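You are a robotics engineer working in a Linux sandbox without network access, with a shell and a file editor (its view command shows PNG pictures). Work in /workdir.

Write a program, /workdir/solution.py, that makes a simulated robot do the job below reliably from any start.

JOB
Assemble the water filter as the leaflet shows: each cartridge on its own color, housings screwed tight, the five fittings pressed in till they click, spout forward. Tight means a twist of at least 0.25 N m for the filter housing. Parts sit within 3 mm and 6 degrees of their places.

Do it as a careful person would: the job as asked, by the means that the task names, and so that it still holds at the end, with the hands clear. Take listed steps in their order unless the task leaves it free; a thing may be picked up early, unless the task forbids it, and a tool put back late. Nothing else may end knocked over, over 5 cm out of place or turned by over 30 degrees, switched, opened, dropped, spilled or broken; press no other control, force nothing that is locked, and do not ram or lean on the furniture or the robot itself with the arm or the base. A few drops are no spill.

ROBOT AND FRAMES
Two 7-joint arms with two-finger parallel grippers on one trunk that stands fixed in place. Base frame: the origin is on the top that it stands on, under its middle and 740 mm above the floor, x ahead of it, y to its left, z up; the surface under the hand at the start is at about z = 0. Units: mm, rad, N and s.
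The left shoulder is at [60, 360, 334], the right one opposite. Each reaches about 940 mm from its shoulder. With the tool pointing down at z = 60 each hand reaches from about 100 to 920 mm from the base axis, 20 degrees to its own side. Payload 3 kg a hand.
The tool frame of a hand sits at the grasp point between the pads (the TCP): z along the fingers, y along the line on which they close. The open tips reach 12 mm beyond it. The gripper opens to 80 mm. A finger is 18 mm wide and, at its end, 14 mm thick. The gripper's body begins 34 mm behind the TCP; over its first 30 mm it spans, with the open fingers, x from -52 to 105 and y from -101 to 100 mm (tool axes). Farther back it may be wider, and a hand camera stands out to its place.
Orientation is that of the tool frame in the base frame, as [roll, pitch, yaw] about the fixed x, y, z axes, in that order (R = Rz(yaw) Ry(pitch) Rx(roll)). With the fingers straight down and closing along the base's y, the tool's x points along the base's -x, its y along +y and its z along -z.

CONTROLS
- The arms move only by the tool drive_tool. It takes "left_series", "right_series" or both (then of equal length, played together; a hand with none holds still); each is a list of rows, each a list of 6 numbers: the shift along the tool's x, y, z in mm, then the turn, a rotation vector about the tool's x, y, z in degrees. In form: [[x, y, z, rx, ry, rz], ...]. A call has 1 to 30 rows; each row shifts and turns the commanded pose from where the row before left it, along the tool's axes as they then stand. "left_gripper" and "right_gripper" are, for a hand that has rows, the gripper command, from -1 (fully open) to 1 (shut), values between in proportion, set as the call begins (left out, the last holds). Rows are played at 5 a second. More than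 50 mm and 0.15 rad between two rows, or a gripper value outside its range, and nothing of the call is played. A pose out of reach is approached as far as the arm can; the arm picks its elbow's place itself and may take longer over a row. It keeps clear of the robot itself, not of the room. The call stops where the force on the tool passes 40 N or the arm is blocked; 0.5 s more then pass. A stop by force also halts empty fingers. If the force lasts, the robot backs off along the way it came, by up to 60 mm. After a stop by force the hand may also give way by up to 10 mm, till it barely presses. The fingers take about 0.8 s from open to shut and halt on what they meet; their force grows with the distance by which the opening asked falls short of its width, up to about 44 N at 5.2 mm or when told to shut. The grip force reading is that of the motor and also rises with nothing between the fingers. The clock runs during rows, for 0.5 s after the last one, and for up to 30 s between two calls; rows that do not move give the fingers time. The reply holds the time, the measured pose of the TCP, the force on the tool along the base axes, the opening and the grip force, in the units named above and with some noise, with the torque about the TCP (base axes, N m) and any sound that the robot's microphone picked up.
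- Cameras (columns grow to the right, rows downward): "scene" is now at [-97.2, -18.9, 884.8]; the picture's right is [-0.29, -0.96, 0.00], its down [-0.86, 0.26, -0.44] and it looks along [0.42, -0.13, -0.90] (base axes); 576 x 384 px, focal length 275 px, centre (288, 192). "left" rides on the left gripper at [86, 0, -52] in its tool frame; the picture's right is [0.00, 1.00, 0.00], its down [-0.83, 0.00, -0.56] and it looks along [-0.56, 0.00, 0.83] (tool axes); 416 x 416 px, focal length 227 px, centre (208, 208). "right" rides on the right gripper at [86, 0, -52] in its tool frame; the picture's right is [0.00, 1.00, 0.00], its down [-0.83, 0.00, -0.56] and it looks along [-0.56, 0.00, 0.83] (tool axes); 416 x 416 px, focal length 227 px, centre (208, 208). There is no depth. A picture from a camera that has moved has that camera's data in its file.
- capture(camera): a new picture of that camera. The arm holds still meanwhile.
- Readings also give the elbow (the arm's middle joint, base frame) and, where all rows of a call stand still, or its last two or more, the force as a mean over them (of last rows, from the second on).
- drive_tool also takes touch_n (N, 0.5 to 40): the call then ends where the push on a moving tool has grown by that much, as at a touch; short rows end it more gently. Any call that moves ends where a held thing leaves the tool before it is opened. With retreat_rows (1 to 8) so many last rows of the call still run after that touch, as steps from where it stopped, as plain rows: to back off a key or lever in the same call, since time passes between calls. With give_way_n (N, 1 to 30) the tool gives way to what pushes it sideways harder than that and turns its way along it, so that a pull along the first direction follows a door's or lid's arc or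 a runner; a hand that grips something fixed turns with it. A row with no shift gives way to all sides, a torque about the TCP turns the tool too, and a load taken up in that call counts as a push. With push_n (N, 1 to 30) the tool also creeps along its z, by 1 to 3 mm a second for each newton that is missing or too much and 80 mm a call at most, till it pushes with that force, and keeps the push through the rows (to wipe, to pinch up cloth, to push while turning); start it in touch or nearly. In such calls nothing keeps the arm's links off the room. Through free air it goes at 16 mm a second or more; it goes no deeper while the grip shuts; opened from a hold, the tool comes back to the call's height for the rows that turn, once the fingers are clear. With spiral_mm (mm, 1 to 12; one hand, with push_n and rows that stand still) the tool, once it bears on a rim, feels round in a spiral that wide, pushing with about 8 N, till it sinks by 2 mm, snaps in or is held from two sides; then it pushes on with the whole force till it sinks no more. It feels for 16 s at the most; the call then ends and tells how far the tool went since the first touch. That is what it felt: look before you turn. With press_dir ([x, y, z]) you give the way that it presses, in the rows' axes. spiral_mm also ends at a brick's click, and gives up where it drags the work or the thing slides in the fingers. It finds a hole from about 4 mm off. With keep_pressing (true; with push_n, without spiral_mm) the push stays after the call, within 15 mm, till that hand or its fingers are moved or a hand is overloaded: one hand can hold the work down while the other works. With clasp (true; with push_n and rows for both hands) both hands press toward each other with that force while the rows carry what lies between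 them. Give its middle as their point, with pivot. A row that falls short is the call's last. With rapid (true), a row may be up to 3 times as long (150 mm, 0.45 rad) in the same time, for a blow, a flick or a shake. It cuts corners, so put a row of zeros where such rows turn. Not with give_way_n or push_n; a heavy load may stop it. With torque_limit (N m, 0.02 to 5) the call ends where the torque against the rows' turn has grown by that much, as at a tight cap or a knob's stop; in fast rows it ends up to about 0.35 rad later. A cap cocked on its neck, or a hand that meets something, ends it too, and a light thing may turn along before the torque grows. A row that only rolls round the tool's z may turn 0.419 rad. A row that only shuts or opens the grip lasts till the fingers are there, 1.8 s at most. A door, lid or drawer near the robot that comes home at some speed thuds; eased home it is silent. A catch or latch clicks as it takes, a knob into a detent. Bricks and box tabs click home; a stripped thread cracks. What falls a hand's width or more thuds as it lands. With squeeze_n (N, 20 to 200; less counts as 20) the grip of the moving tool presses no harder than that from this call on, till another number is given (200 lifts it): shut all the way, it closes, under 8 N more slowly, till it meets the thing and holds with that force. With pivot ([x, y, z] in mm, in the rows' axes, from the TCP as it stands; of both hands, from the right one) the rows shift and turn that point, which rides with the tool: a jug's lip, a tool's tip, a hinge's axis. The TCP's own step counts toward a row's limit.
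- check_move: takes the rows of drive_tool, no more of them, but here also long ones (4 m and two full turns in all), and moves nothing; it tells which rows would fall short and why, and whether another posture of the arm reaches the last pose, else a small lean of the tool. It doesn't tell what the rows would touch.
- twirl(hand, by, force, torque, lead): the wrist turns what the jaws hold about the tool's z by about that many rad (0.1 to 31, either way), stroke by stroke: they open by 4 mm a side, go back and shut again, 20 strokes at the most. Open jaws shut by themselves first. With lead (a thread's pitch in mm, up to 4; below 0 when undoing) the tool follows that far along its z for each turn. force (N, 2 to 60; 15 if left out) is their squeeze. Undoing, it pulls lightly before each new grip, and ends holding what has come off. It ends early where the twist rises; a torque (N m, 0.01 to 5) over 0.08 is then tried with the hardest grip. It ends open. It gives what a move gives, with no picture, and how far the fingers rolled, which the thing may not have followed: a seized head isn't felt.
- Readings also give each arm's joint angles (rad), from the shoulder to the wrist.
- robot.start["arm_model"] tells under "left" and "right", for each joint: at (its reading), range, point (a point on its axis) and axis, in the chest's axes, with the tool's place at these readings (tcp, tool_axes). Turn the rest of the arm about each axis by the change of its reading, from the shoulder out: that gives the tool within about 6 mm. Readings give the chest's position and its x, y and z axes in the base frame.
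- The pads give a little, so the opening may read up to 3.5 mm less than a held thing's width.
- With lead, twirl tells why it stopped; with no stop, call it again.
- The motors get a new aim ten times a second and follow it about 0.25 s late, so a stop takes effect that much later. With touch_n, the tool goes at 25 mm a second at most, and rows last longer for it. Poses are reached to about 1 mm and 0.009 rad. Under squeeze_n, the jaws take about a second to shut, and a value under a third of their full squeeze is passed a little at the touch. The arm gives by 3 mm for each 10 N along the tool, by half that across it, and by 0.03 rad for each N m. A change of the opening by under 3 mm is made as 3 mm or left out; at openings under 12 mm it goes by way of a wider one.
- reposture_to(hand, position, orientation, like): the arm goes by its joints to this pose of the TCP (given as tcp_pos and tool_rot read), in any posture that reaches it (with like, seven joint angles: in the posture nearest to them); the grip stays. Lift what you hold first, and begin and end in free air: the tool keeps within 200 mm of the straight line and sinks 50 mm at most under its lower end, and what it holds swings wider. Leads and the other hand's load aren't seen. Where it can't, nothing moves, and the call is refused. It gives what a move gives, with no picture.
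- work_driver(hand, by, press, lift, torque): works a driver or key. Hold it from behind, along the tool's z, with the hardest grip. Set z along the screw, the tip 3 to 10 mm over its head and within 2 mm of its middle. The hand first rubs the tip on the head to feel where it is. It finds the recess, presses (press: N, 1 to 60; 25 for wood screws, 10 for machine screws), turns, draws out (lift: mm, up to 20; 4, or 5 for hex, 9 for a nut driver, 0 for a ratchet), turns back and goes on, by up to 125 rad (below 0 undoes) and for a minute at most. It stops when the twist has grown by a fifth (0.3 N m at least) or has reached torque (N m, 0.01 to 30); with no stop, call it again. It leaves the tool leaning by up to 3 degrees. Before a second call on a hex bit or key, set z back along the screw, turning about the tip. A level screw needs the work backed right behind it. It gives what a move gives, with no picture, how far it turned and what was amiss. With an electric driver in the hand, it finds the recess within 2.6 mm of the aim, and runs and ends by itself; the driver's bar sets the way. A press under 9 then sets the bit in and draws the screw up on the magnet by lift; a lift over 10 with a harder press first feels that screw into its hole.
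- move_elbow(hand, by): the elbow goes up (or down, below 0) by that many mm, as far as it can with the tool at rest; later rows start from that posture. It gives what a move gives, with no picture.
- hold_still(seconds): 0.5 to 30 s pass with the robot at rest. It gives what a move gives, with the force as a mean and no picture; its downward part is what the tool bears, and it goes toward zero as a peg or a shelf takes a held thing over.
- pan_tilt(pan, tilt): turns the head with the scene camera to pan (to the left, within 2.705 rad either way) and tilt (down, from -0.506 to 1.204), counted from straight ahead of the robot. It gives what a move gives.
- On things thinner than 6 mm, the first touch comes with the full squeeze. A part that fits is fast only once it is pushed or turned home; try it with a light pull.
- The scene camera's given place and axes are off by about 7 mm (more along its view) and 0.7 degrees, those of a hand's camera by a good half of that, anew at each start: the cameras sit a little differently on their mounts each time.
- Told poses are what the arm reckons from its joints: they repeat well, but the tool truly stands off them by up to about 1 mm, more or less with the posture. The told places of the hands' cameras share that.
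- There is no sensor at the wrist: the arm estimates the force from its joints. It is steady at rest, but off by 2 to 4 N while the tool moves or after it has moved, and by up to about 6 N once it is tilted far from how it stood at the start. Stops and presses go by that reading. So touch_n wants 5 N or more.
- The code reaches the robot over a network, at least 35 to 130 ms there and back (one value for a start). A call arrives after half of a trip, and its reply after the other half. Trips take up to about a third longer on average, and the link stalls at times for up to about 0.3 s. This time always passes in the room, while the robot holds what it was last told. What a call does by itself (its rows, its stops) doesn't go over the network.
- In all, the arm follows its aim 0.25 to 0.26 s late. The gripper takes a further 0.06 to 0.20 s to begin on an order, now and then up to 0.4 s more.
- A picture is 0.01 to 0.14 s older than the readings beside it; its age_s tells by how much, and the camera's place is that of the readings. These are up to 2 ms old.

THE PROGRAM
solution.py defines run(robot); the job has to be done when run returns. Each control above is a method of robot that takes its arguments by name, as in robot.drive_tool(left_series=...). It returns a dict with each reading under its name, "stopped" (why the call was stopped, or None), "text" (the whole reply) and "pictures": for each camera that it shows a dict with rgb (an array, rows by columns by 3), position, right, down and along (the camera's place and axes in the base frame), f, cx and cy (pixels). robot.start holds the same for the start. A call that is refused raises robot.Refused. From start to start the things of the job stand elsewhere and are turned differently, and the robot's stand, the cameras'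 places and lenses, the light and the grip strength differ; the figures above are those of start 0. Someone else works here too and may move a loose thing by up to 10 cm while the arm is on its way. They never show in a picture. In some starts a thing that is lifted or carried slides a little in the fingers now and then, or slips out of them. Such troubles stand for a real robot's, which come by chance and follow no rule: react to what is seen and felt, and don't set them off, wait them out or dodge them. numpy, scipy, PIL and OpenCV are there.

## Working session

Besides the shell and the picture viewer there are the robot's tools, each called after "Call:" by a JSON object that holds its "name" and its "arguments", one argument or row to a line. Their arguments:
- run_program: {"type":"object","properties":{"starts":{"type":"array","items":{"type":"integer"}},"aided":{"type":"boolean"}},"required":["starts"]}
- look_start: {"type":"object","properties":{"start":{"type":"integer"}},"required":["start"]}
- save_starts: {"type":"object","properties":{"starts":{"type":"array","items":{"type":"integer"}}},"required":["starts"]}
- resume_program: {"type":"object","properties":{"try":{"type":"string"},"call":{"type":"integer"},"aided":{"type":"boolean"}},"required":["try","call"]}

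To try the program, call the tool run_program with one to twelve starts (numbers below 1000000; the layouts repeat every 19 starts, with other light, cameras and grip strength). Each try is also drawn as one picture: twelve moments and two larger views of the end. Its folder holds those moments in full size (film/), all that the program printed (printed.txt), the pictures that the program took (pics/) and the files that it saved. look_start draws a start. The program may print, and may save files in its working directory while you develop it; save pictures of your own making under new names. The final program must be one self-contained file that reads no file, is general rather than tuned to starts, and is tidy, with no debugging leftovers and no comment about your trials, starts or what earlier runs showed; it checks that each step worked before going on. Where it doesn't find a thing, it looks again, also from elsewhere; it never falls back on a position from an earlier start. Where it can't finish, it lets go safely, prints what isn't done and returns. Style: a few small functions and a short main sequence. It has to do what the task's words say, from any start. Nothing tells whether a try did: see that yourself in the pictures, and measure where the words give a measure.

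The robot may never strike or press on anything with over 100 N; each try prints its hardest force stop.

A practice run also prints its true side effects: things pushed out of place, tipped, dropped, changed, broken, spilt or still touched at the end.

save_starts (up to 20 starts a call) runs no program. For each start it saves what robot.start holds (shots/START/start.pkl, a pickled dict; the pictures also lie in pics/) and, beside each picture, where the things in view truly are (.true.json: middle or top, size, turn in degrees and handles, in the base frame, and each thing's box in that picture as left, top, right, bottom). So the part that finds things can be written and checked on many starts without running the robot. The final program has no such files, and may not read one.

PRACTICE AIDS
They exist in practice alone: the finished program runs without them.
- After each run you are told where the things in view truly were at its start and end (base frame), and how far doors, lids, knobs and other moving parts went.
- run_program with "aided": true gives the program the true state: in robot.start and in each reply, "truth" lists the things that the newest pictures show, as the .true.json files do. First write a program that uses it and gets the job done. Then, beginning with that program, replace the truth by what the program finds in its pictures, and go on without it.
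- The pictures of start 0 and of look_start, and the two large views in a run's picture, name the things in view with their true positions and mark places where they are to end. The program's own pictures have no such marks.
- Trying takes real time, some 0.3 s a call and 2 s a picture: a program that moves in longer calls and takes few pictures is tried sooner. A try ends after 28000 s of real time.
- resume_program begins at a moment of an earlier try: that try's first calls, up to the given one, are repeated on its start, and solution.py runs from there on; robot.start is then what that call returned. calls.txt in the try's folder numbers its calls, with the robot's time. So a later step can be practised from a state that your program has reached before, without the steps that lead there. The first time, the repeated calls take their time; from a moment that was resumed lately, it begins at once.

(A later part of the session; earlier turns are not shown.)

```bash
cd /workdir; cut -c1-260 runs/011_start8/out.txt | head -170
```

```text
 #16 see filter base (330, 640) 0.41 [304. 148.   0.] cpu 1
 #38 see peg board (330, 640) 0.39 [ 359. -153.    0.] cpu 2
 #38 see rib board (330, 640) 0.48 [318. 458.  -0.] cpu 2
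 #38 see leaflet (330, 640) 0.40 [645. 149.   0.] cpu 1
 #38 see filter housing (330, 640) 0.60 [ 453. -206.   38.] cpu 1
 #38 see filter housing (330, 640) 0.56 [ 524. -259.   38.] cpu 1
 #38 see filter housing (330, 640) 0.56 [537. 134.  28.] cpu 1
 #38 see sediment cartridge (330, 640) 0.55 [404. 491.  10.] cpu 1
 #38 see carbon cartridge (330, 640) 0.52 [412. 150.   0.] cpu 1
 #38 see mineral cartridge (330, 640) 0.59 [426. 556.  10.] cpu 0
 #38 see seal ring (330, 640) 0.73 [223. 357.  18.] cpu 0
 #38 see seal ring (330, 640) 0.69 [214. 446.  18.] cpu 0
 #38 see seal ring (330, 640) 0.74 [204. 535.  18.] cpu 0
 #38 see inlet elbow (330, 640) 0.64 [139. -71.  11.] cpu 2
 #38 see pressure gauge (330, 640) 0.68 [ 197. -167.   10.] cpu 1
 #38 see tap knob (330, 640) 0.49 [ 353. -131.   10.] cpu 2
 #38 see flush stopper (330, 640) 0.81 [176.   2.   7.] cpu 1
 #38 see filter spout (330, 640) 0.50 [ 321. -238.   14.] cpu 3
[array([ 1.3, -0.2,  1.7, -0.1, -0. , -0.3]), array([ 1.4,  0.1, -7.9,  0.1,  0. ,  0. ])]
  #46 reposture_to REFUSED it found no way there; nothing moved
  #46 SETBACK reposture_to was refused: it found no way there; nothing moved
 #48 see seal ring  0.80 at [224. 356.  21.] lean 1 err [ 2.2 -1.5  0. ] true tilt 0 cpu 0
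 #48 t102 PLAN seal ring: right tilt 0 w5/7 cost 0.0,0.2,2.7 rise 55,70 -> filter base [336. 235.  53.] lean 0 cpu 1
  #49 t104 drive r [241.2 325.3  93. ] F [ 2. -2.  2.] op 12.0 
 #52 refit seal ring 0.79 moved [-0.9  0.1  0. ] 0.0deg; at [223. 356.  21.] lean 1 err [ 1.3 -1.4  0. ] true tilt 0
  #53 t112 drive r [237.2 332.7  78.1] F [ 1. -2.  0.] op 12.0 
  #54 t114 drive r [237.6 332.7  40.9] F [ 1. -2.  2.] op 12.0 
  #55 t116 drive r [236.6 332.5  32.3] F [ 1. -2.  0.] op 12.0 
  #56 t117 drive r [236.6 332.4  32.2] F [ 1. -2.  0.] op 5.2 
  #57 t118 drive r [236.7 332.9  87.2] F [ 1. -3.  0.] op 5.2 
 #60 refit seal ring 0.51 moved [-0.2  0.1  0.9] 2.0deg; at [336. 235. 127.] lean 2 err [-0.3  1.4  0.9] true tilt 1
 #60 refit filter base 0.48 moved [-0.3 -0.9  0. ] 0.1deg; at [305. 149.  32.] lean 0 err [ 0.2 -1.3 -0.5] true tilt 0
  #61 t122 drive r [321.3 211.7 125.9] F [ 0. -3.  1.] op 5.2 
  #62 t125 drive r [321.1 211.1  69.2] F [-0. -2.  1.] op 5.2 
  #63 t126 drive r [321.2 211.5  68. ] F [ 1. -2.  3.] op 5.2 stopped in row 4 (right hand): the force on the tool changed by as much as was asked; the commanded pose now lies on the row's line, as far along as the tool got
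at [335. 235.  58.] lean 0 err [-0.2  0.6  0.7] true tilt 2
  #65 t127 drive r [321.4 210.6  68. ] F [ 0. -2.  2.] op 12.0 
  #66 t128 drive r [321.3 210.8 137.4] F [ 2. -3.  1.] op 12.0 
at [335. 235.  56.] lean 0 err [ 0.1 -2.3 13.7] true tilt 0
 #73 see seal ring  0.85 at [215. 445.  21.] lean 1 err [ 2.8 -0.8  0.3] true tilt 0 cpu 0
 #73 t137 PLAN seal ring: right tilt -30 w59/6 cost 9.9,1.6,0.0 rise 55,55 -> None [ 610. -340.    0.] lean 1 cpu 24
  #74 t163 drive r [244.5 427.8  92.5] F [-0. -2.  1.] op 64.0 
  #75 reposture_to REFUSED it found no way there; nothing moved
  #75 SETBACK reposture_to was refused: it found no way there; nothing moved
  #76 t164 drive r [244.5 427.8  92.5] F [-0. -2.  1.] op 76.0 
  #77 t165 drive r [244.5 427.5 132.7] F [ 1. -2.  1.] op 76.0 
 #83 see seal ring  0.85 at [215. 445.  21.] lean 1 err [ 2.8 -0.8  0.3] true tilt 0 cpu 0
 #83 t176 PLAN seal ring: right tilt -31 w59/6 cost 9.9,1.5,0.0 rise 55,55 -> None [ 610. -340.    1.] lean 1 cpu 23
  #84 t201 drive r [245.9 426.8  94. ] F [ 1. -2.  1.] op 65.2 
  #86 reposture_to REFUSED it found no way there; nothing moved
  #86 SETBACK reposture_to was refused: it found no way there; nothing moved
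  #87 t205 drive r [225.6 423.8 106.4] F [ 1. -2.  1.] op 77.2 
  #88 t206 drive r [225.7 424.  145.5] F [-0. -2.  1.] op 77.2 
 #94 see seal ring  0.87 at [215. 446.  20.] lean 0 err [ 2.7 -0.4 -0.5] true tilt 0 cpu 0
 #94 t215 PLAN seal ring: right tilt -30 w59/6 cost 9.9,1.7,0.0 rise 55,55 -> None [ 610. -340.    0.] lean 0 cpu 23
  #95 t239 drive r [245.7 426.9  93.3] F [ 2. -3.  1.] op 64.0 
  #97 reposture_to REFUSED it found no way there; nothing moved
  #97 SETBACK reposture_to was refused: it found no way there; nothing moved
  #98 t243 drive r [351.1 445.5 107.8] F [-1. -4.  2.] op 76.0 
  #99 t244 drive r [350.9 445.4 147.3] F [ 1. -2.  2.] op 76.0 
 #109 see seal ring  0.78 at [203. 536.  20.] lean 0 err [-0.2  0.1 -0.5] true tilt 0 cpu 0
 #109 t266 PLAN seal ring: left tilt -20 w5/7 cost 0.8,1.1,2.2 rise 55,70 -> filter base [335.  63.  53.] lean 0 cpu 1
  #110 t269 drive l [206.8 539.5 101.2] F [-1.  1. -1.] op 12.0 
 #112 refit seal ring 0.76 moved [-0.9  0.5  0. ] 0.0deg; at [202. 537.  20.] lean 0 err [-1.   0.6 -0.5] true tilt 0
  #113 t274 drive l [211.3 562.1  78.7] F [-0.  0.  0.] op 12.0 
  #114 t276 drive l [211.1 561.7  41.7] F [-0.  0. -1.] op 12.0 
  #115 t278 drive l [210.  562.6  33.6] F [-1. -1. -2.] op 12.0 
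  #116 t279 drive l [210.  562.6  33.6] F [-1. -0. -1.] op 2.8 
  #117 t280 drive l [210.4 561.4  89.2] F [ 1.  1. -0.] op 2.8 
  #118 reposture_to REFUSED it found no way there; nothing moved
  #118 SETBACK reposture_to was refused: it found no way there; nothing moved
  #119 t282 drive l [210.3 561.5  89.1] F [ 1.  1. -0.] op 14.8 
  #120 t283 drive l [210.3 561.4 129. ] F [ 1.  0. -1.] op 14.8 
 #135 see seal ring (400, 1200) 0.75 [199. 537.  18.] cpu 1
 #143 see seal ring  0.81 at [198. 537.  20.] lean 0 err [ 0.4  0.2 -0.5] true tilt 0 cpu 0
 #143 t319 PLAN seal ring: left tilt -20 w5/7 cost 0.8,1.2,2.2 rise 55,70 -> filter base [335.  63.  53.] lean 0 cpu 1
  #144 t320 drive l [201.9 541.2 101.1] F [-1.  0. -0.] op 12.0 
 #147 refit seal ring 0.74 moved [-0.6  1.   0. ] 0.0deg; at [198. 538.  20.] lean 0 err [-0.2  1.1 -0.5] true tilt 0
  #148 t330 drive l [212.1 560.8  78. ] F [ 1.  0. -3.] op 12.0 
  #149 t332 drive l [212.  561.7  42.3] F [ 2.  0. -1.] op 12.0 
  #150 t333 drive l [211.2 561.2  34.2] F [ 1.  0. -0.] op 12.0 
  #151 t334 drive l [211.2 561.2  34.2] F [ 1.  1. -0.] op 2.8 
  #152 t336 drive l [211.2 561.   88.8] F [ 2.  0. -2.] op 2.8 
  #153 reposture_to REFUSED it found no way there; nothing moved
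  #153 SETBACK reposture_to was refused: it found no way there; nothing moved
  #154 t337 drive l [211.2 561.1  88.5] F [ 2.  0. -1.] op 14.8 
  #155 t338 drive l [211.2 560.9 128.4] F [-0.  0. -2.] op 14.8 
 #170 see seal ring (400, 1200) 0.73 [195. 539.  18.] cpu 1
 #178 see seal ring  0.77 at [194. 540.  20.] lean 0 err [-0.   0.1 -0.5] true tilt 0 cpu 0
 #178 t374 PLAN seal ring: left tilt 20 w5/7 cost 0.8,1.1,2.2 rise 55,70 -> filter base [335.  63.  53.] lean 0 cpu 1
  #179 t375 drive l [198.2 543.6 101.1] F [-1.  1.  1.] op 12.0 
 #182 refit seal ring 0.69 moved [ 0.4 -1.5  0. ] 0.0deg; at [194. 539.  20.] lean 0 err [ 0.4 -1.4 -0.5] true tilt 0
  #183 t384 drive l [208.1 561.5  78.5] F [ 1. -0.  0.] op 12.0 
  #184 t386 drive l [207.1 562.9  41.8] F [ 0.  0. -1.] op 12.0 
  #185 t388 drive l [207.8 561.7  34.2] F [2. 1. 1.] op 12.0 
  #186 t389 drive l [207.8 561.6  34.2] F [2. 1. 1.] op 2.8 
  #187 t390 drive l [207.5 561.8  89.3] F [ 1. -0. -0.] op 2.8 
  #188 reposture_to REFUSED it found no way there; nothing moved
  #188 SETBACK reposture_to was refused: it found no way there; nothing moved
  #189 t392 drive l [207.4 561.9  89. ] F [ 1. -0. -0.] op 14.8 
  #190 t393 drive l [207.7 561.5 129.3] F [0. 1. 1.] op 14.8 
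 #199 see pressure gauge  0.40 at [ 196. -166.   27.] lean 0 err [-0.7 -0.1 -0.8] true tilt 0 cpu 1
 #199 t408 PLAN pressure gauge: left tilt 45 w38/10 cost 0.4,0.0,0.0 rise 70,40 -> filter base [262. 202.  41.] lean 0 cpu 4
  #200 t414 drive l [ 197.2 -169.   103.7] F [ 0. -0. -1.] op 48.0 
 #203 refit pressure gauge 0.23 moved [-1.   0.2  0. ] 0.0deg; at [ 195. -166.   27.] lean 0 err [-1.7  0.1 -0.8] true tilt 0
  #204 t423 drive l [ 195.4 -165.8   99.4] F [-3.  0.  0.] op 48.0 
  #205 t425 drive l [ 194.8 -165.7   48.1] F [0. 0. 2.] op 48.0 
  #206 t427 drive l [ 195.6 -166.1   40.2] F [1. 0. 2.] op 48.0 
  #207 t429 drive l [ 195.6 -166.1   40.2] F [1. 1. 2.] op 36.8 
  #208 t430 drive l [ 194.9 -165.3  110.4] F [-0.  2.  1.] op 36.8 
 #211 refit pressure gauge 0.24 moved [-1.   1.   0.2] 0.1deg; at [261. 203.  98.] lean 0 err [-1.3  1.  -0.6] true tilt 0
 #211 refit filter base 0.18 moved [-1.1  2.4  0. ] 0.3deg; at [304. 152.  32.] lean 0 err [-0.6  1.9 -0.5] true tilt 0
  #212 t434 drive l [261.3 202.1 100.4] F [ 2. -1.  1.] op 36.8 
  #213 t436 drive l [261.1 202.8  87.9] F [ 2. -2.  1.] op 36.8 
  #214 t437 drive l [261.3 202.6  85.3] F [ 1. -2.  1.] op 36.8 
at [260. 204.  73.] lean 1 err [-1.5  1.5 -0.3] true tilt 1
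  #216 t445 drive l [260.7 202.3  72.3] F [-0. -0.  6.] op 36.8 the left tool went since the first touch: [0.1, -0.3, 0.0] stopped in row 5 (left hand): it sank and bears again, or is held from two sides; the commanded pose is now the measured one
togo [-0.4 -0.5  1.5]
at [260. 203.  60.] lean 1 err [-1.2  1.4 -0.3] true tilt 0
  #218 t446 drive l [260.7 202.3  72.2] F [ 0. -1.  2.] op 48.0 
  #219 t447 drive l [260.8 201.7 111.9] F [-0. -1.  1.] op 48.0 
at [260. 204.  58.] lean 0 err [-0.8  1.7 -1.8] true tilt 0
 #229 see tap knob  0.41 at [ 352. -129.   26.] lean 0 err [ 0.3  0.6 -0.4] true tilt 0 cpu 1
 #229 t461 PLAN tap knob: right tilt -20 w29/10 cost 0.2,0.4,0.0 rise 40,40 -> filter base [261.  94.  41.] lean 0 cpu 4
  #230 t467 drive r [ 347.5 -803.5  552.2] F [ 0. -3.  2.] op 39.2 
 #235 refit tap knob 0.33 moved [ 0.6 -2.1  0. ] 0.0deg; at [ 353. -132.   26.] lean 0 err [ 0.9 -1.5 -0.4] true tilt 0
  #236 t479 drive r [ 353.1 -130.7   66.3] F [ 1. -2.  1.] op 39.2 
  #237 t480 drive r [ 353.2 -131.5   43.5] F [ 2. -2.  1.] op 39.2 
  #238 t482 drive r [ 352.9 -131.8   36.1] F [ 1. -1.  3.] op 39.2 
  #239 t483 drive r [ 352.9 -131.9   36.1] F [ 1. -1.  3.] op 28.8 
  #240 t484 drive r [ 352.4 -131.7   75.5] F [ 0. -1.  2.] op 28.8 
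 #242 refit tap knob 0.23 moved [-3.5 -6.  -1.5] 5.1deg; at [257.  87.  95.] lean 5 err [-4.4 -7.5 -1.9] true tilt 1
 #242 refit filter base 0.35 moved [ 1.3 -1.1  0. ] 0.1deg; at [307. 148.  32.] lean 0 err [ 1.8 -1.6 -0.5] true tilt 0
  #243 t487 drive r [268.  100.   97.6] F [ 1. -2.  1.] op 28.8 
  #244 t488 drive r [267.9 101.4  84.6] F [ 1. -3.  1.] op 28.8 
  #245 t489 drive r [266.9 100.2  81.6] F [ 0. -3.  2.] op 28.8 
at [262.  92.  70.] lean 0 err [-3.7 -6.9 -1.6] true tilt 5
  #247 t498 drive r [261.1  94.6  66.7] F [ 0. -1.  3.] op 28.8 the right tool went since the first touch: [-5.7, -5.7, -12.4] heard: snap stopped in row 5 (right hand): it sank and bears again, or is held from two sides; the commanded pose is now the measured
togo [-6.4 -5.9 -1. ]
at [256.  86.  56.] lean 1 err [-4.6 -7.5 -1.4] true tilt 0
  #249 t500 drive r [261.1  94.6  66.7] F [ 1. -1.  2.] op 39.6 
  #250 t501 drive r [261.   94.1 107.2] F [ 1. -1.  2.] op 39.6 
at [263.  92.  57.] lean 0 err [ 1.8 -1.6 -0.5] true tilt 0
 #259 see flush stopper  0.70 at [180.  17.  10.] lean 82 err [ 1.6 -1.2 -0.5] true tilt 82 cpu 0
 #259 t513 PLAN flush stopper: right tilt 81 w34/6 cost 7.4,0.2,0.0 rise 40,40 -> None [ 608. -261.    7.] lean 82 cpu 6
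  #260 t520 drive r [195.5  27.7  76.8] F [ 1. -2.  0.] op 39.6 
 #263 refit flush stopper 0.77 moved [-1.1  0.3  0. ] 0.0deg; at [178.  17.  10.] lean 82 err [ 0.5 -0.9 -0.5] true tilt 82
  #264 t526 drive r [175.3  18.7  45.4] F [ 0. -3.  1.] op 39.6 
  #265 t527 drive r [175.7  17.8  24.3] F [ 0. -2.  2.] op 39.6 
  #266 t529 drive r [174.6  17.7  16.2] F [ 0. -2.  1.] op 39.6 
  #267 t530 drive r [174.6  17.7  16.2] F [ 0. -2.  1.] op 32.0 
  #268 t531 drive r [175.4  17.7  56.4] F [ 1. -1. -0.] op 32.0 
 #272 refit flush stopper 0.40 moved [-1.1  1.2 -0.4] 28.1deg; at [ 620. -250.   49.] lean 84 err [-0.3 -0.1  0.6] true tilt 87
  #273 t539 drive r [ 617.  -246.8   46.6] F [ 2. -3.  1.] op 31.2 
  #274 t541 drive r [ 617.3 -246.8   21.8] F [ 2. -2. -0.] op 31.2 
  #275 t543 drive r [ 617.  -246.6   17.7] F [-0. -2.  1.] op 31.2 stopped in row 5 (right hand): the force on the tool changed by as much as was asked; the commanded pose now lies on the row's line, as far along as the tool got
togo 3.387109971938809
  #276 t544 drive r [ 617.  -246.7   17.6] F [ 0. -2.  0.] op 40.0 
  #277 t545 drive r [ 616.5 -246.5   57.7] F [ 2. -2.  1.] op 40.0 
at [ 620. -250.   10.] lean 82 err [ 4.  -3.5 -0.5] true tilt 82
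 #284 see flush stopper  0.64 at [ 617. -247.   10.] lean 82 err [ 1.  -0.2 -0.5] true tilt 82 cpu 0
 #284 t555 PLAN flush stopper: right tilt 60 w22/10 cost 0.5,0.3,1.3 rise 40,40 -> filter base [262. 146.  41.] lean 0 cpu 2
  #285 t559 drive r [ 621.6 -251.8   80.1] F [ 2. -1.  1.] op 31.2 
 #288 refit flush stopper 0.77 moved [-0.4 -3.1  0. ] 0.0deg; at [ 617. -250.   10.] lean 82 err [ 0.6 -3.3 -0.5] true tilt 82
  #289 t567 drive r [ 624.3 -242.4   48.8] F [ 1. -1.  1.] op 31.2 
  #290 t568 drive r [ 624.4 -242.7   27.1] F [ 0. -2.  1.] op 31.2 
  #291 t570 drive r [ 624.1 -241.8   20.2] F [ 1. -2.  1.] op 31.2 
  #292 t571 drive r [ 624.1 -241.8   20.1] F [ 1. -2.  1.] op 20.8 
  #293 t572 drive r [ 623.1 -242.5   58.6] F [ 1. -2. -0.] op 20.8 
 #296 refit flush stopper 0.35 moved [0.6 0.  2.9] 0.2deg; at [262. 146.  99.] lean 0 err [-1.5 -0.2  2.3] true tilt 0
```

```bash
cd /workdir; cut -c1-330 runs/011_start8/out.txt | tail -n +171
```

```text
 #296 refit filter base 0.47 moved [-0.5 -0.6  0. ] 0.2deg; at [305. 149.  32.] lean 0 err [ 0.  -1.  -0.5] true tilt 0
  #297 t579 drive r [252.5 144.4  96.5] F [-1. -2.  1.] op 20.8 
  #298 t580 drive r [253.  144.5  83.1] F [ 0. -2.  2.] op 20.8 
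  #299 t582 drive r [253.  145.   80.1] F [ 0. -1.  2.] op 20.8 
at [261. 145.  71.] lean 0 err [-1.7  0.   2.8] true tilt 0
  #301 t585 drive r [251.3 146.2  68.6] F [ 0. -2.  1.] op 20.8 the right tool went since the first touch: [-0.8, 0.4, -10.3] heard: snap stopped in row 5 (right hand): it sank and bears again, or is held from two sides; the commanded pose is now the measured one
togo [-1.4  1.3  2.6]
at [260. 146.  60.] lean 2 err [-1.1  0.2  2.6] true tilt 0
  #303 t586 drive r [251.3 146.2  68.5] F [ 0. -2.  0.] op 31.6 
  #304 t588 drive r [251.2 146.4 108.2] F [ 1. -1.  2.] op 31.6 
at [261. 145.  57.] lean 0 err [ 0.  -1.1 -0.2] true tilt 0
 #312 see inlet elbow  0.60 at [137. -92.   9.] lean 91 err [ 1.8 -0.2  0.3] true tilt 90 cpu 2
 #312 t602 PLAN inlet elbow: left tilt 90 w40/10 cost 2.0,0.0,0.0 rise 40,40 -> None [600. 641.   9.] lean 90 cpu 3
  #313 t610 drive l [347.2 803.9 552.2] F [1. 1. 0.] op 48.0 
 #319 refit inlet elbow 0.62 moved [-3.7  1.   0. ] 0.0deg; at [133. -91.   9.] lean 91 err [-1.8  0.8  0.3] true tilt 90
  #320 t622 drive l [139.7 -88.9  49.4] F [1. 1. 2.] op 48.0 
  #321 t623 drive l [141.4 -89.7  26.6] F [-1. -2.  3.] op 48.0 
  #322 t625 drive l [140.7 -90.3  19.4] F [-0. -0.  1.] op 48.0 
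  #323 t626 drive l [140.6 -90.3  19.5] F [-0. -0.  1.] op 40.0 
  #324 t627 drive l [140.3 -89.3  58.5] F [ 1. -1.  2.] op 40.0 
 #327 refit inlet elbow 0.26 moved [-0.5  0.5 -4.9] 1.9deg; at [620. 650.  44.] lean 90 err [ 1.1 -1.  -3. ] true tilt 89
  #328 t634 drive l [614.3 655.   53.6] F [-0. -0. -2.] op 40.0 
  #329 t636 drive l [614.6 654.3  28.6] F [ 1.  1. -1.] op 40.0 
  #330 t638 drive l [614.  656.1  20.4] F [ 1.  2. -1.] op 40.0 
togo -0.468329725869971
  #331 t639 drive l [614.  656.2  20.3] F [ 1.  2. -0.] op 50.0 
  #332 t640 drive l [613.9 655.5  60.6] F [-1.  2. -2.] op 50.0 
at [620. 650.   9.] lean 90 err [ 0.  -0.5  0. ] true tilt 90
 #339 see inlet elbow  0.41 at [620. 650.   9.] lean 90 err [ 0.  -0.2  0. ] true tilt 90 cpu 2
 #339 t649 PLAN inlet elbow: left tilt 60 w34/10 cost 0.5,0.0,1.3 rise 40,40 -> peg board [246. -75.  14.] lean 0 cpu 3
  #340 t656 drive l [622.5 651.4  86.6] F [ 1. -0.  0.] op 44.0 
 #342 refit inlet elbow 0.18 moved [0.3 0.4 0. ] 0.0deg; at [620. 650.   9.] lean 90 err [0.3 0.2 0. ] true tilt 90
  #343 t658 drive l [628.4 657.6  47.2] F [-0.  0.  2.] op 44.0 
  #344 t660 drive l [627.3 657.8  24.7] F [-1. -1.  1.] op 44.0 
  #345 t662 drive l [628.1 657.6  17.2] F [-1. -0.  1.] op 44.0 
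  #346 t663 drive l [628.2 657.7  17.3] F [-1.  0.  1.] op 33.2 
  #347 t664 drive l [627.9 657.7  56.4] F [-0.  0.  0.] op 33.2 
 #350 refit inlet elbow 0.42 moved [ 1.1  0.6 -4.8] 1.7deg; at [250. -81.  69.] lean 2 err [ 1.4  0.5 -2.3] true tilt 2
 #350 refit peg board 0.18 moved [1.  1.8 0. ] 0.0deg; at [ 360. -152.   13.] lean 0 err [ 1.3  0.4 -0.2] true tilt 0
  #351 t672 drive l [243.9 -84.   80.9] F [ 3. -1. -2.] op 33.2 
  #352 t673 drive l [243.7 -83.5  65.8] F [ 3. -1.  0.] op 33.2 
  #353 t674 drive l [243.8 -83.8  64.2] F [ 4. -1.  0.] op 33.2 
at [251. -80.  49.] lean 0 err [ 1.8  0.1 -2.5] true tilt 0
  #355 t678 drive l [243.9 -85.1  47.4] F [ 3. -1.  1.] op 33.2 the left tool went since the first touch: [0.2, -0.3, -11.0] stopped in row 5 (left hand): it sank and bears again, or is held from two sides; the commanded pose is now the measured one
togo [ 0.  -1.2 -2.4]
at [251. -81.  32.] lean 0 err [ 2.   0.8 -3.3] true tilt 0
  #357 t679 drive l [243.9 -85.1  47.3] F [ 2. -1.  0.] op 44.0 
  #358 t680 drive l [243.6 -84.8  87.1] F [ 3. -2.  0.] op 44.0 
at [251. -80.  34.] lean 0 err [ 0.9  0.9 -0.9] true tilt 0
 #366 see inlet elbow  0.49 at [249. -82.  32.] lean 0 err [-0.8 -0.8 -2.6] true tilt 0 cpu 3
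 #366 t692 PLAN inlet elbow: right tilt 10 w34/10 cost 0.1,0.4,0.0 rise 40,40 -> filter base [262. 258.  41.] lean 0 cpu 2
  #367 t698 drive r [ 347.7 -803.3  552.1] F [-0. -2.  1.] op 44.8 
 #372 refit inlet elbow 0.66 moved [ 0.5 -2.   0. ] 0.0deg; at [250. -84.  32.] lean 0 err [-0.3 -2.8 -2.6] true tilt 0
  #373 t710 drive r [250.1 -83.8  72.2] F [ 1. -1.  1.] op 44.8 
  #374 t712 drive r [248.8 -83.5  51.7] F [ 1. -2.  1.] op 44.8 
  #375 t714 drive r [249.5 -84.1  42.5] F [ 1. -3.  0.] op 44.8 
  #376 t716 drive r [248.8 -82.6  43.2] F [-0. -0.  1.] op 34.0 
  #377 t717 drive r [250.2 -85.1  82.5] F [ 0. -3.  2.] op 34.0 
 #380 refit inlet elbow 0.22 moved [4.8 0.  1. ] 2.9deg; at [266. 265. 102.] lean 3 err [ 4.6  0.3 -1.3] true tilt 1
 #380 refit filter base 0.25 moved [ 2.2 -0.5  0. ] 0.2deg; at [308. 149.  32.] lean 0 err [ 2.7 -1.  -0.5] true tilt 0
  #381 t724 drive r [260.5 265.4 101. ] F [-0. -2.  2.] op 34.0 
  #382 t725 drive r [261.4 265.8  86.8] F [ 0. -2.  1.] op 34.0 
  #383 t726 drive r [261.5 265.4  85.4] F [-0. -2.  1.] op 34.0 
at [265. 265.  76.] lean 0 err [ 4.8  0.4 -1.4] true tilt 3
  #385 t729 drive r [262.2 266.2  70. ] F [ 0. -2.  1.] op 34.0 the right tool went since the first touch: [-0.7, -0.1, -9.3] heard: snap stopped in row 5 (right hand): it sank and bears again, or is held from two sides; the commanded pose is now the measured one
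togo [ 1.2  0.8 -0.6]
at [266. 266.  60.] lean 1 err [ 4.7  0.3 -1.7] true tilt 0
  #387 t730 drive r [262.4 266.3  69.9] F [ 0. -2. -0.] op 44.0 
  #388 t731 drive r [262.  266.4 109.8] F [ 1. -2.  1.] op 44.0 
at [264. 265.  61.] lean 0 err [ 3.4 -0.6 -1.2] true tilt 0
 #396 see filter spout  0.52 at [ 298. -238.   74.] lean 0 err [ 1.3 -0.8 -0.2] true tilt 2 cpu 1
 #396 t748 PLAN filter spout: left tilt 30 w9/10 cost 0.3,0.0,0.0 rise 55,55 -> filter base [261.  42.  41.] lean 0 cpu 1
  #397 t751 drive l [ 268.1 -184.6  180.1] F [-1.  0.  0.] op 19.2 
 #400 refit filter spout 0.27 moved [-0.6  2.3  0. ] 0.0deg; at [ 298. -236.   74.] lean 0 err [ 0.7  1.5 -0.2] true tilt 2
  #401 t755 drive l [ 321.5 -236.6  152.3] F [0. 1. 3.] op 19.2 
  #402 t757 drive l [ 320.9 -236.7  114.3] F [-3. -1.  0.] op 19.2 
  #403 t759 drive l [ 321.4 -237.2  107.3] F [-3. -1.  1.] op 19.2 
  #404 t760 drive l [ 321.6 -237.1  107.2] F [-3. -0.  1.] op 8.8 
  #405 t761 drive l [ 320.  -236.6  161.6] F [-0. -1.  2.] op 8.8 
 #407 refit filter spout 0.18 moved [ 0.1 -0.  -5.3] 2.5deg; at [241.  42. 152.] lean 3 err [ 3.8  0.9 -4.6] true tilt 3
 #407 refit filter base 0.19 moved [-1.2  1.4  0. ] 0.6deg; at [304. 151.  32.] lean 0 err [-0.6  0.9 -0.5] true tilt 0
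  #408 t765 drive l [255.1  43.8 185.4] F [ 0. -1. -1.] op 8.8 
  #409 t766 drive l [254.3  43.3 157.2] F [ 1. -0.  0.] op 8.8 
  #410 t767 drive l [254.6  43.5 153.4] F [-0. -0.  1.] op 8.8 
at [235.  44. 115.] lean 0 err [ 3.5  0.8 -4.1] true tilt 5
  #412 t785 drive l [265.6  45.1 133.8] F [-3. -1.  9.] op 8.8 the left tool went since the first touch: [10.4, 2.0, -1.4]
togo [11.   1.6 -6.3]
at [246.  45.  96.] lean 1 err [ 6.   8.1 -7.4] true tilt 3
  #414 t787 drive l [265.4  45.  134.3] F [ 0. -1. -0.] op 19.2 
  #415 t789 drive l [264.   45.1 185.8] F [-1.  2.  0.] op 19.2 
at [236.  44. 102.] lean 0 err [-0.4  8.7 -0.5] true tilt 3
END t789 real 1026 cpu 165
```

```bash
cd /workdir; cut -c1-230 runs/011_start13/out.txt | grep -v ' drive [lr] .* op [0-9.]* $' | tail -n +19
```

```text
[array([-1.3,  1. ,  1.9, -0.2,  0.3,  0.2]), array([-4.7,  3.1,  4.7,  0.3, -0.1,  0.2])]
 #40 see seal ring  0.84 at [262. 254.  21.] lean 0 err [ 1.7  0.9 -0.2] true tilt 0 cpu 0
 #40 t90 PLAN seal ring: right tilt 0 w5/7 cost 0.0,0.1,2.7 rise 55,70 -> filter base [336. 136.  53.] lean 0 cpu 0
 #43 refit seal ring 0.84 moved [ 0.8 -0.5  0. ] 0.0deg; at [263. 253.  21.] lean 0 err [ 2.6  0.4 -0.2] true tilt 0
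 #51 refit seal ring 0.63 moved [0.2 0.2 1.9] 0.9deg; at [336. 136. 127.] lean 1 err [1.4 0.2 2.3] true tilt 1
 #51 refit filter base 0.32 moved [1.1 0.2 0. ] 0.0deg; at [307.  50.  32.] lean 0 err [ 2.1  0.2 -0.5] true tilt 0
  #54 t114 drive r [317.8 154.8  67.6] F [ 0. -1. -1.] op 4.7 stopped in row 4 (right hand): the force on the tool changed by as much as was asked; the commanded pose now lies on the row's line, as far along as the tool got
at [337. 136.  58.] lean 0 err [1.2 0.1 2.4] true tilt 0
at [337. 136.  56.] lean 0 err [ 1.   0.2 13.7] true tilt 0
  #65 reposture_to REFUSED it found no way there; nothing moved
  #65 SETBACK reposture_to was refused: it found no way there; nothing moved
 #68 see seal ring  0.83 at [258. 344.  20.] lean 0 err [ 1.5  0.5 -0.5] true tilt 0 cpu 0
 #68 t128 PLAN seal ring: right tilt 0 w5/7 cost 0.0,0.2,2.7 rise 55,70 -> filter base [336.  50.  53.] lean 0 cpu 0
 #72 refit seal ring 0.81 moved [-0.8 -0.7  0. ] 0.0deg; at [257. 343.  20.] lean 0 err [ 0.7 -0.2 -0.5] true tilt 0
 #80 refit seal ring 0.64 moved [ 0.4 -0.  -0.1] 0.2deg; at [336.  49. 125.] lean 0 err [0.2 1.3 0. ] true tilt 0
 #80 refit filter base 0.50 moved [0.9 0.3 0. ] 0.3deg; at [307.  50.  32.] lean 0 err [ 1.8  0.3 -0.5] true tilt 0
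  #83 t150 drive r [336.2  23.4  67.6] F [ 2.  1. -1.] op 5.0 stopped in row 6 (right hand): the force on the tool changed by as much as was asked; the commanded pose now lies on the row's line, as far along as the tool got
at [337.  50.  56.] lean 0 err [0.6 1.3 0.5] true tilt 0
at [337.  50.  56.] lean 0 err [ 1.8  0.2 13.7] true tilt 0
  #91 reposture_to REFUSED it found no way there; nothing moved
  #91 SETBACK reposture_to was refused: it found no way there; nothing moved
 #97 see seal ring  0.71 at [251. 432.  20.] lean 0 err [-1.3 -0.8 -0.5] true tilt 0 cpu 0
 #97 t172 PLAN seal ring: right tilt -20 w5/7 cost 0.8,0.3,2.2 rise 55,70 -> filter base [336. -36.  53.] lean 0 cpu 1
 #103 refit seal ring 0.69 moved [2.4 2.4 0. ] 0.0deg; at [253. 435.  20.] lean 0 err [ 1.2  1.6 -0.5] true tilt 0
  #107 t193 drive r [279.2 426.4  34.6] F [ 4. -2.  2.] op 3.1 stopped in row 1 (right hand): the force on the tool passed its limit at 40 N (the readings are from after the stop); the commanded pose is now the measured one
  #110 t200 repos r [360.2  94.7 162.6] F [ 2. -0. -0.] op 0.0 stopped (right hand): the held thing left the tool; the commanded pose is now the measured one
  #110 SETBACK the arm was stopped on its way: stopped (right hand): the held thing left the tool; the commanded pose is now the measur
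 #126 see seal ring (400, 1200) 0.61 [337.  35.  52.] cpu 1
 #132 see seal ring  0.59 at [337.  33.  53.] lean 23 err [-0.2 -0.2  1. ] true tilt 22 cpu 0
 #132 t235 PLAN seal ring: left tilt -20 w5/7 cost 0.8,1.1,2.2 rise 70,70 -> filter base [336. -36.  53.] lean 0 cpu 1
 #135 refit seal ring 0.71 moved [-0.4  0.7  0. ] 0.0deg; at [336.  33.  53.] lean 23 err [-0.6  0.5  1. ] true tilt 22
 #142 refit seal ring 0.60 moved [ 1.6 -0.9 -2.3] 3.1deg; at [338. -37. 123.] lean 3 err [-0.3  0.4 -0.9] true tilt 1
 #142 refit filter base 0.46 moved [-0.9 -0.1  0. ] 0.1deg; at [305.  50.  32.] lean 0 err [ 0.  -0.2 -0.5] true tilt 0
  #145 t258 drive l [346.3 -11.2  70. ] F [-1. -1. -1.] op 3.1 stopped in row 5 (left hand): the force on the tool changed by as much as was asked; the commanded pose now lies on the row's line, as far along as the tool got
at [335. -36.  55.] lean 0 err [-0.6  0.  -0.5] true tilt 2
at [335. -36.  56.] lean 0 err [-0.7 -0.1 13.7] true tilt 0
 #159 see pressure gauge  0.51 at [ 234. -400.   17.] lean 0 err [ 2.2  2.  -0.7] true tilt 0 cpu 1
 #159 t279 PLAN pressure gauge: right tilt 20 w38/10 cost 0.2,1.3,0.0 rise 40,40 -> filter base [262. 102.  41.] lean 0 cpu 3
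  #163 reposture_to REFUSED it found no way there; nothing moved
  #163 SETBACK reposture_to was refused: it found no way there; nothing moved
 #172 see pressure gauge  0.51 at [ 234. -400.   17.] lean 0 err [ 1.8  1.6 -0.8] true tilt 0 cpu 1
 #172 t308 PLAN pressure gauge: right tilt 20 w38/10 cost 0.2,1.5,0.0 rise 40,40 -> filter base [262. 102.  41.] lean 0 cpu 4
 #177 refit pressure gauge 0.63 moved [ 0.1 -4.2  0. ] 0.0deg; at [ 234. -405.   17.] lean 0 err [ 1.9 -2.6 -0.8] true tilt 0
  #182 SETBACK there is no free way for the arm
 #199 see pressure gauge (400, 1200) 0.76 [ 233. -403.    0.] cpu 3
 #208 see pressure gauge  0.51 at [ 234. -400.   17.] lean 0 err [ 1.6  2.  -0.8] true tilt 0 cpu 1
 #208 t371 PLAN pressure gauge: right tilt 20 w38/10 cost 0.2,1.3,0.0 rise 40,40 -> filter base [262. 102.  41.] lean 0 cpu 4
  #209 SETBACK there is no free way for the arm
 #221 see tap knob  0.51 at [ 366. -249.   26.] lean 0 err [ 0.3 -0.9 -0.4] true tilt 0 cpu 0
 #221 t404 PLAN tap knob: left tilt 10 w29/10 cost 0.1,0.0,0.0 rise 40,40 -> filter base [262.  -6.  41.] lean 0 cpu 4
 #225 refit tap knob 0.44 moved [-0.4  1.8  0. ] 0.0deg; at [ 366. -247.   26.] lean 0 err [-0.1  0.9 -0.4] true tilt 0
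 #232 refit tap knob 0.27 moved [ 1.4 -0.8 -3.2] 0.7deg; at [263.  -7.  93.] lean 1 err [ 2.2 -0.6 -3.6] true tilt 1
 #232 refit filter base 0.36 moved [-1.6 -0.5  0. ] 0.0deg; at [304.  49.  32.] lean 0 err [-0.6 -0.6 -0.5] true tilt 0
at [260.  -7.  71.] lean 0 err [ 1.9 -0.6 -3.7] true tilt 1
  #237 t432 drive l [261.5  -5.9  67.3] F [-0.  1.  1.] op 28.8 the left tool went since the first touch: [1.8, 0.4, -10.7] heard: snap stopped in row 5 (left hand): it sank and bears again, or is held from two sides; the commande
togo [ 2.8 -0.3 -2.8]
at [263.  -7.  54.] lean 0 err [ 2.3 -0.9 -3.3] true tilt 0
at [260.  -7.  57.] lean 0 err [-0.6 -0.6 -0.5] true tilt 0
  #245 reposture_to REFUSED it found no way there; nothing moved
  #245 SETBACK reposture_to was refused: it found no way there; nothing moved
 #250 see flush stopper  0.69 at [ 149. -247.   10.] lean 82 err [-0.7 -0.3  0.5] true tilt 83 cpu 0
 #250 t446 PLAN flush stopper: left tilt 110 w18/10 cost 2.8,2.1,0.1 rise 100,40 -> None [471. 151.   7.] lean 82 cpu 2
 #254 refit flush stopper 0.80 moved [ 0.7 -0.7  0. ] 0.0deg; at [ 150. -248.   10.] lean 82 err [ 0.  -1.   0.5] true tilt 83
  #259 SETBACK the hand met something on its way down
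  #263 reposture_to REFUSED it found no way there; nothing moved
  #263 SETBACK reposture_to was refused: it found no way there; nothing moved
  #266 reposture_to REFUSED it found no way there; nothing moved
  #266 SETBACK reposture_to was refused: it found no way there; nothing moved
 #271 see flush stopper  0.73 at [ 149. -248.   10.] lean 82 err [-0.7 -0.7  0.5] true tilt 83 cpu 0
 #271 t490 PLAN flush stopper: right tilt 130 w18/10 cost 2.8,4.1,0.0 rise 40,40 -> None [ 631. -361.    7.] lean 82 cpu 2
  #279 reposture_to REFUSED it found no way there; nothing moved
  #279 SETBACK reposture_to was refused: it found no way there; nothing moved
  #288 reposture_to REFUSED it found no way there; nothing moved
  #288 SETBACK reposture_to was refused: it found no way there; nothing moved
 #296 see flush stopper  0.60 at [ 150. -247.   11.] lean 89 err [0.4 0.  1.7] true tilt 83 cpu 0
 #296 t540 PLAN flush stopper: left tilt 90 w32/10 cost 2.0,0.0,0.2 rise 40,40 -> None [ 400. -175.   28.] lean 104 cpu 4
  #303 reposture_to REFUSED it found no way there; nothing moved
  #303 SETBACK reposture_to was refused: it found no way there; nothing moved
 #312 see inlet elbow  0.63 at [ 206. -303.   19.] lean 90 err [ 0.5 -1.5 -0. ] true tilt 90 cpu 3
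 #312 t570 PLAN inlet elbow: left tilt -90 w34/10 cost 0.8,0.9,0.0 rise 70,40 -> None [ 420. -168.   19.] lean 90 cpu 4
  #315 reposture_to REFUSED it found no way there; nothing moved
  #315 SETBACK reposture_to was refused: it found no way there; nothing moved
 #325 see inlet elbow  0.63 at [ 206. -303.   19.] lean 90 err [ 0.6 -1.4 -0. ] true tilt 90 cpu 3
 #325 t594 PLAN inlet elbow: left tilt -90 w34/10 cost 0.8,0.9,0.0 rise 70,40 -> None [ 420. -168.   19.] lean 90 cpu 4
  #328 reposture_to REFUSED it found no way there; nothing moved
  #328 SETBACK reposture_to was refused: it found no way there; nothing moved
 #337 see inlet elbow  0.61 at [ 206. -303.   19.] lean 90 err [ 0.6 -1.3 -0. ] true tilt 90 cpu 3
 #337 t617 PLAN inlet elbow: left tilt -90 w34/10 cost 0.8,0.9,0.0 rise 70,40 -> None [ 420. -168.   19.] lean 90 cpu 4
  #340 reposture_to REFUSED it found no way there; nothing moved
  #340 SETBACK reposture_to was refused: it found no way there; nothing moved
 #346 see filter spout  0.52 at [ 303. -323.   77.] lean 0 err [ 9.  16.6  2.6] true tilt 2 cpu 1
 #346 t635 PLAN filter spout: left tilt 0 w9/10 cost 0.0,0.0,0.0 rise 55,55 -> filter base [262. -58.  41.] lean 0 cpu 1
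 #349 refit filter spout 0.21 moved [-1.3  1.   0. ] 0.0deg; at [ 302. -322.   77.] lean 0 err [ 7.7 17.7  2.6] true tilt 2
 #356 refit filter spout 0.13 moved [-0.3  0.   3.5] 0.5deg; at [238. -58. 160.] lean 1 err [-5.  18.5  3. ] true tilt 7
 #356 refit filter base 0.31 moved [-0.9 -0.6  0. ] 0.0deg; at [305.  49.  32.] lean 0 err [ 0.1 -0.6 -0.5] true tilt 0
  #359 t658 drive l [262.6 -58.7 148.8] F [ 0. -1. -1.] op 9.9 stopped in row 3 (left hand): the force on the tool changed by as much as was asked; the commanded pose now lies on the row's line, as far along as the tool got
at [238. -59. 119.] lean 0 err [-5.1 17.3  2.9] true tilt 6
  #361 t676 drive l [258.4 -62.2 147. ] F [ 2. -1.  8.] op 9.6 the left tool went since the first touch: [-4.6, -3.2, -1.7]
togo [-3.9 -3.5 15.6]
at [234. -62. 117.] lean 1 err [-5.  15.8  2.9] true tilt 5
at [238. -59. 102.] lean 0 err [33.6 75.3 76.5] true tilt 111
END t678 real 777 cpu 113
```

```bash
cd /workdir; ls runs/011_start13 | grep -v '^v0\|pkl' ; sed -n 1,30p runs/011_start13/calls.txt | cut -c1-330; grep -n -i refus runs/011_start13/calls.txt | head; sed -n 60,70p runs/011_start13/calls.txt | cut -c1-330
```

```text
calls.txt
film
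film.png
out.txt
pics
printed.txt
solution.py
1 3.2 s reposture_to
2 5.4 s reposture_to
3 5.4 s capture
4 7.6 s reposture_to
5 7.7 s capture
6 9.2 s reposture_to
7 9.2 s capture
8 12.6 s reposture_to
9 14.5 s reposture_to
10 17.0 s reposture_to
11 17.0 s capture
12 18.6 s reposture_to
13 18.6 s capture
14 20.1 s reposture_to
15 20.2 s capture
16 27.1 s reposture_to
17 28.3 s reposture_to
18 28.3 s capture
19 30.3 s reposture_to
20 33.2 s reposture_to
21 33.3 s capture
22 37.8 s reposture_to
23 37.9 s capture
24 40.4 s reposture_to
25 43.4 s reposture_to
26 45.2 s reposture_to
27 47.0 s reposture_to
28 48.1 s reposture_to
29 48.2 s capture
30 50.6 s reposture_to
60 119.2 s reposture_to
61 119.3 s capture
62 122.5 s reposture_to
63 122.6 s capture
64 123.9 s reposture_to
65 126.0 s reposture_to
66 127.8 s reposture_to
67 127.8 s capture
68 129.6 s drive_tool
69 131.5 s reposture_to
70 133.2 s reposture_to
```

```bash
cd /workdir; cat fake.py; cat tp.py; cat par.sh
```

```text
"kinematic stand-in for the robot (offline planner tests)"
import numpy as np,pickle,json,re,glob
from scipy.spatial.transform import Rotation
def truth(n):
    out=[]
    for f in glob.glob(f'shots/{n}/**/*.true.json',recursive=True):
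        j=json.load(open(f)); j=j if isinstance(j,list) else j.get('things',j)
        for t in j:
            if not any(o['name']==t['name'] and o.get('centre')==t.get('centre') for o in out): out.append(t)
    return out
class Fake:
    class Refused(Exception): pass
    def __init__(s,S,n):
        s.S=S; s.start=pickle.load(open(f'shots/{n}/start.pkl','rb')); s.start['truth']=s.truth=truth(n)
        s.k={h:S.Kinematics(h) for h in('left','right')}; s.q={h:np.array(s.start[h+'_joint angles']) for h in s.k}; s.op={h:80 for h in s.k}; s.t=0
    def rep(s):
        r=dict(time=s.t,stopped=None,text='',truth=s.truth)
        for h in s.k:
            T=s.k[h].tool(s.q[h]); r[h+'_tcp_pos']=T[:3,3]; r[h+'_tool_rot']=Rotation.from_matrix(T[:3,:3]).as_euler('xyz'); r[h+'_joint angles']=s.q[h]; r[h+'_opening']=s.op[h]
        return r
    def reposture_to(s,hand,position,orientation,like):
        s.t+=1+np.abs(s.q[hand]-like).max()*2; s.q[hand]=np.array(like); return s.rep()
    def pan_tilt(s,**k): return s.rep()
    def capture(s,camera): return dict(pictures={camera:None},truth=s.truth)
"offline planner test on fitted poses"
from ds import *
import sys,time,fake
def parts():
    P=[Part('seal ring',RING_KIND,shift(*at,BASE_TOP)) for at in NECKS.values()]
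    P+=[Part(n+' cartridge',CARTRIDGE_KINDS[p],shift(*NECKS[p],BASE_TOP)) for n,p in(('sediment','white'),('carbon','black'),('mineral','green'))]
    P+=[Part('filter housing',HOUSING_KIND,shift(*at,44.5)) for at in NECKS.values()]
    for n,k,p,a in(('inlet elbow',ELBOW_KIND,'blue',90),('pressure gauge',GAUGE_KIND,'brass',0),('flush stopper',STOPPER_KIND,'red',0),('tap knob',KNOB_KIND,'black',0),('filter spout',SPOUT_KIND,'white',0)):
        P.append(Part(n,k,shift(*PORTS[p],PORT_TOP-STEM)@turn('z',a*DEG)))
    return P
def level(m,P):
    return P@turn('z',np.arctan2(P[2,1],P[2,0])) if m.round and lean(P)>.1 else P
def setup(n):
    f,ce=pickle.load(open(f'v/fit{n}.pkl','rb')); cell=Cell(fake.Fake(lib,n)); P=parts(); M=dict(ITEMS); T=truths(log(n))
    for k,pose in f[3:]:
        p=next((p for p in P if p.name==k and p.pose is None),None)
        if p:
            p.pose=pose; d,dl,x=err(p,T)
            if p.model is RING: pose=shift(*pose[:2,3],18)
            else:
                if x['tilt']==0: pose=np.eye(4) if p.model.round else turn('z',heading(pose))
                if x['tilt']==180: pose=turn('x',np.pi)
                pose=shift(*(x['centre']-apply(pose,p.model.middle[None])[0]))@pose
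                low=apply(pose,p.model.points); fl=floor_under(low[:,:2],cell.things)
                if p.model is not SPOUT: pose=shift(z=np.clip((fl-low[:,2]).max(),0,2))@pose
            if p.model is SPOUT: pose=cell.peg_holes()[0]
            p.pose=level(p.model,pose); cell.all.append(p)
        elif k=='filter base': cell.base.pose=pose; cell.all.append(cell.base)
        elif 'peg' in k: cell.peg_board.pose=pose; cell.all.append(cell.peg_board)
        else: cell.all.append(Thing(k,M[k],pose))
    return cell,P
def why(arm,part,grip,pose):
    cell, hand = arm.cell, hand_balls(grip.width + grip.play)
    tools = pose @ part.kind.symmetries @ grip.frame
    tools = tools[(lean(tools) > 95 * DEG) & (move_balls(tools, hand) @ (0, 0, 1, -1) > 0.5).all(-1)]
    if not len(tools): return '-'
    balls = move_balls(shift(z=np.array([0, 6, 20, 45])[:, None]) @ tools, hand)
    room = cell.distance(balls, [part]).min((0,2)); own=part.model.distance(pose, balls).min((0, 2))
    if room.max()<.3:
        b=balls[:,room.argmax()]; t=min((t for t in cell.things if t is not part),key=lambda t:t.model.distance(t.pose,b).min()); return f'{t.name.split()[-1]}{room.max():.0f}'
    if own[room>.3].max()<.3: return 'own%.0f'%own.max()
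    q=np.vstack([arm.kin.postures(t,.09) for t in tools[(room>.3)&(own>.3)]])
    if not len(q): return 'ik'
    r=arm.room(q,hand[:1],skip=[part])[0]
    if r.max()<10: return 'link%.0f'%r.max()
    h=find_hold(arm,part,grip,pose)
    return 'OK%.1f'%h.cost if h else 'rise'
def table(cell,p,pose):
    for arm in cell.arms: print(' ',p.name,np.round(pose[:3,3]),np.round(pose[:3,2],1),arm.side,' '.join(f"{np.arccos(-g.frame[2,2])/DEG:.0f}/{g.width:.0f}:{w}" for g in p.kind.grips if g.play>5 and (w:=why(arm,p,g,pose))!='-'))
for n in map(int,sys.argv[1:] if __name__=='__main__' else []):
    cell,P=setup(n); out=''; t0=time.time()
    def go(p,clear=None):
        global out
        t=time.time(); o=p; p,(a,b,stop)=next_move(cell,p); out+='{spo}'*(o is not p); G=a.grip.frame; last=stop.fixture is cell.base
        out+=f"{a.arm.side[0]}{np.arccos(-G[2,2])/DEG:.0f}"+('!' if a.grip.cost>=2 else '')+(f"({a.cost:.0f},{b.cost:.0f})" if max(a.cost,b.cost)>2.5 else '')+('' if last else '>H>' if stop.fixture else f'>{lean(b.tool@inv(G))/DEG:.0f}>')+('' if time.time()-t<5 else f'[{time.time()-t:.0f}s]')
        p.pose=b.tool@inv(G); p.pose=level(p.model,p.pose if stop.fixture else at_rest(p.model,p.pose,cell.things)); p.done=last
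    for group in (P[:3],P[3:6],P[6:9],P[9:13],P[13:]):
        if group[0] in P[:6]+P[6:9]*(n!=9):
            for p in group: p.pose=cell.seat(p); p.done=True
        for rnd in range(3):
            for p in group:
                if p.done: continue
                out+=' '+p.name.split()[-1][:3]+':'
                try:
                    for i in range(6):
                        if not p.done: go(p)
                except Setback:
                    out+='X'
        for p in group:
            if not p.done: out+=' FAIL'
            p.pose=cell.seat(p); p.done=True
    print(n,'%.0fs'%(time.time()-t0),out,flush=True)
# par.sh "cmd" : runs cmd on all layouts with two processes
export OMP_NUM_THREADS=1
$1 0 2 4 6 8 10 12 14 16 18 > v/o1 2>&1 &
$1 1 3 5 7 9 11 13 15 17 > v/o2 2>&1; wait; cat v/o1 v/o2 | sort -n -s
```

```bash
cd /workdir; cat mont.py; ls runs/011_start13/v03[3-9]*.jpg runs/011_start8/v039*.jpg runs/011_start8/v04*.jpg; grep -h -i -o 'heard: [a-z ,]*' -r runs/*/printed.txt runs/*/out.txt | sort | uniq -c
```

```text
import sys,cv2,numpy as np
def mont(files,out,cols=3,scale=1.0,rot=False):
    ims=[]
    for f in files:
        im=cv2.imread(f) if isinstance(f,str) else f
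        if rot: im=np.ascontiguousarray(im[::-1,::-1])
        im=cv2.resize(im,None,fx=scale,fy=scale,interpolation=cv2.INTER_CUBIC)
        if isinstance(f,str): cv2.putText(im,f.split('/')[-1],(4,14),0,.5,(0,255,255),1)
        ims.append(im)
    h=max(i.shape[0] for i in ims); w=max(i.shape[1] for i in ims)
    rows=(len(ims)+cols-1)//cols
    M=np.zeros((rows*h,cols*w,3),np.uint8)
    for k,i in enumerate(ims): M[k//cols*h:k//cols*h+i.shape[0],k%cols*w:k%cols*w+i.shape[1]]=i
    cv2.imwrite(out,M)
if __name__=='__main__':
    mont(sys.argv[5:],sys.argv[1],int(sys.argv[2]),float(sys.argv[3]),sys.argv[4]=='1')
runs/011_start13/v0332.jpg
runs/011_start13/v0334.jpg
runs/011_start13/v0337.jpg
runs/011_start13/v0344.jpg
runs/011_start13/v0346.jpg
runs/011_start13/v0349.jpg
runs/011_start13/v0356.jpg
runs/011_start13/v0360.jpg
runs/011_start13/v0362.jpg
runs/011_start13/v0365.jpg
runs/011_start8/v0391.jpg
runs/011_start8/v0396.jpg
runs/011_start8/v0400.jpg
runs/011_start8/v0407.jpg
runs/011_start8/v0411.jpg
runs/011_start8/v0413.jpg
runs/011_start8/v0416.jpg
      4 heard: snap stopped in row 
```

```bash
cd /workdir; a=runs/011_start13; b=runs/011_start8; python3 mont.py v/m.jpg 4 0.55 0 $a/v0344.jpg $a/v0346.jpg $a/v0349.jpg $a/v0356.jpg $b/v0391.jpg $b/v0396.jpg $b/v0400.jpg $b/v0407.jpg $b/v0411.jpg $b/v0413.jpg $b/v0416.jpg $b/v0242.jpg
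```

```text
(no output)
```

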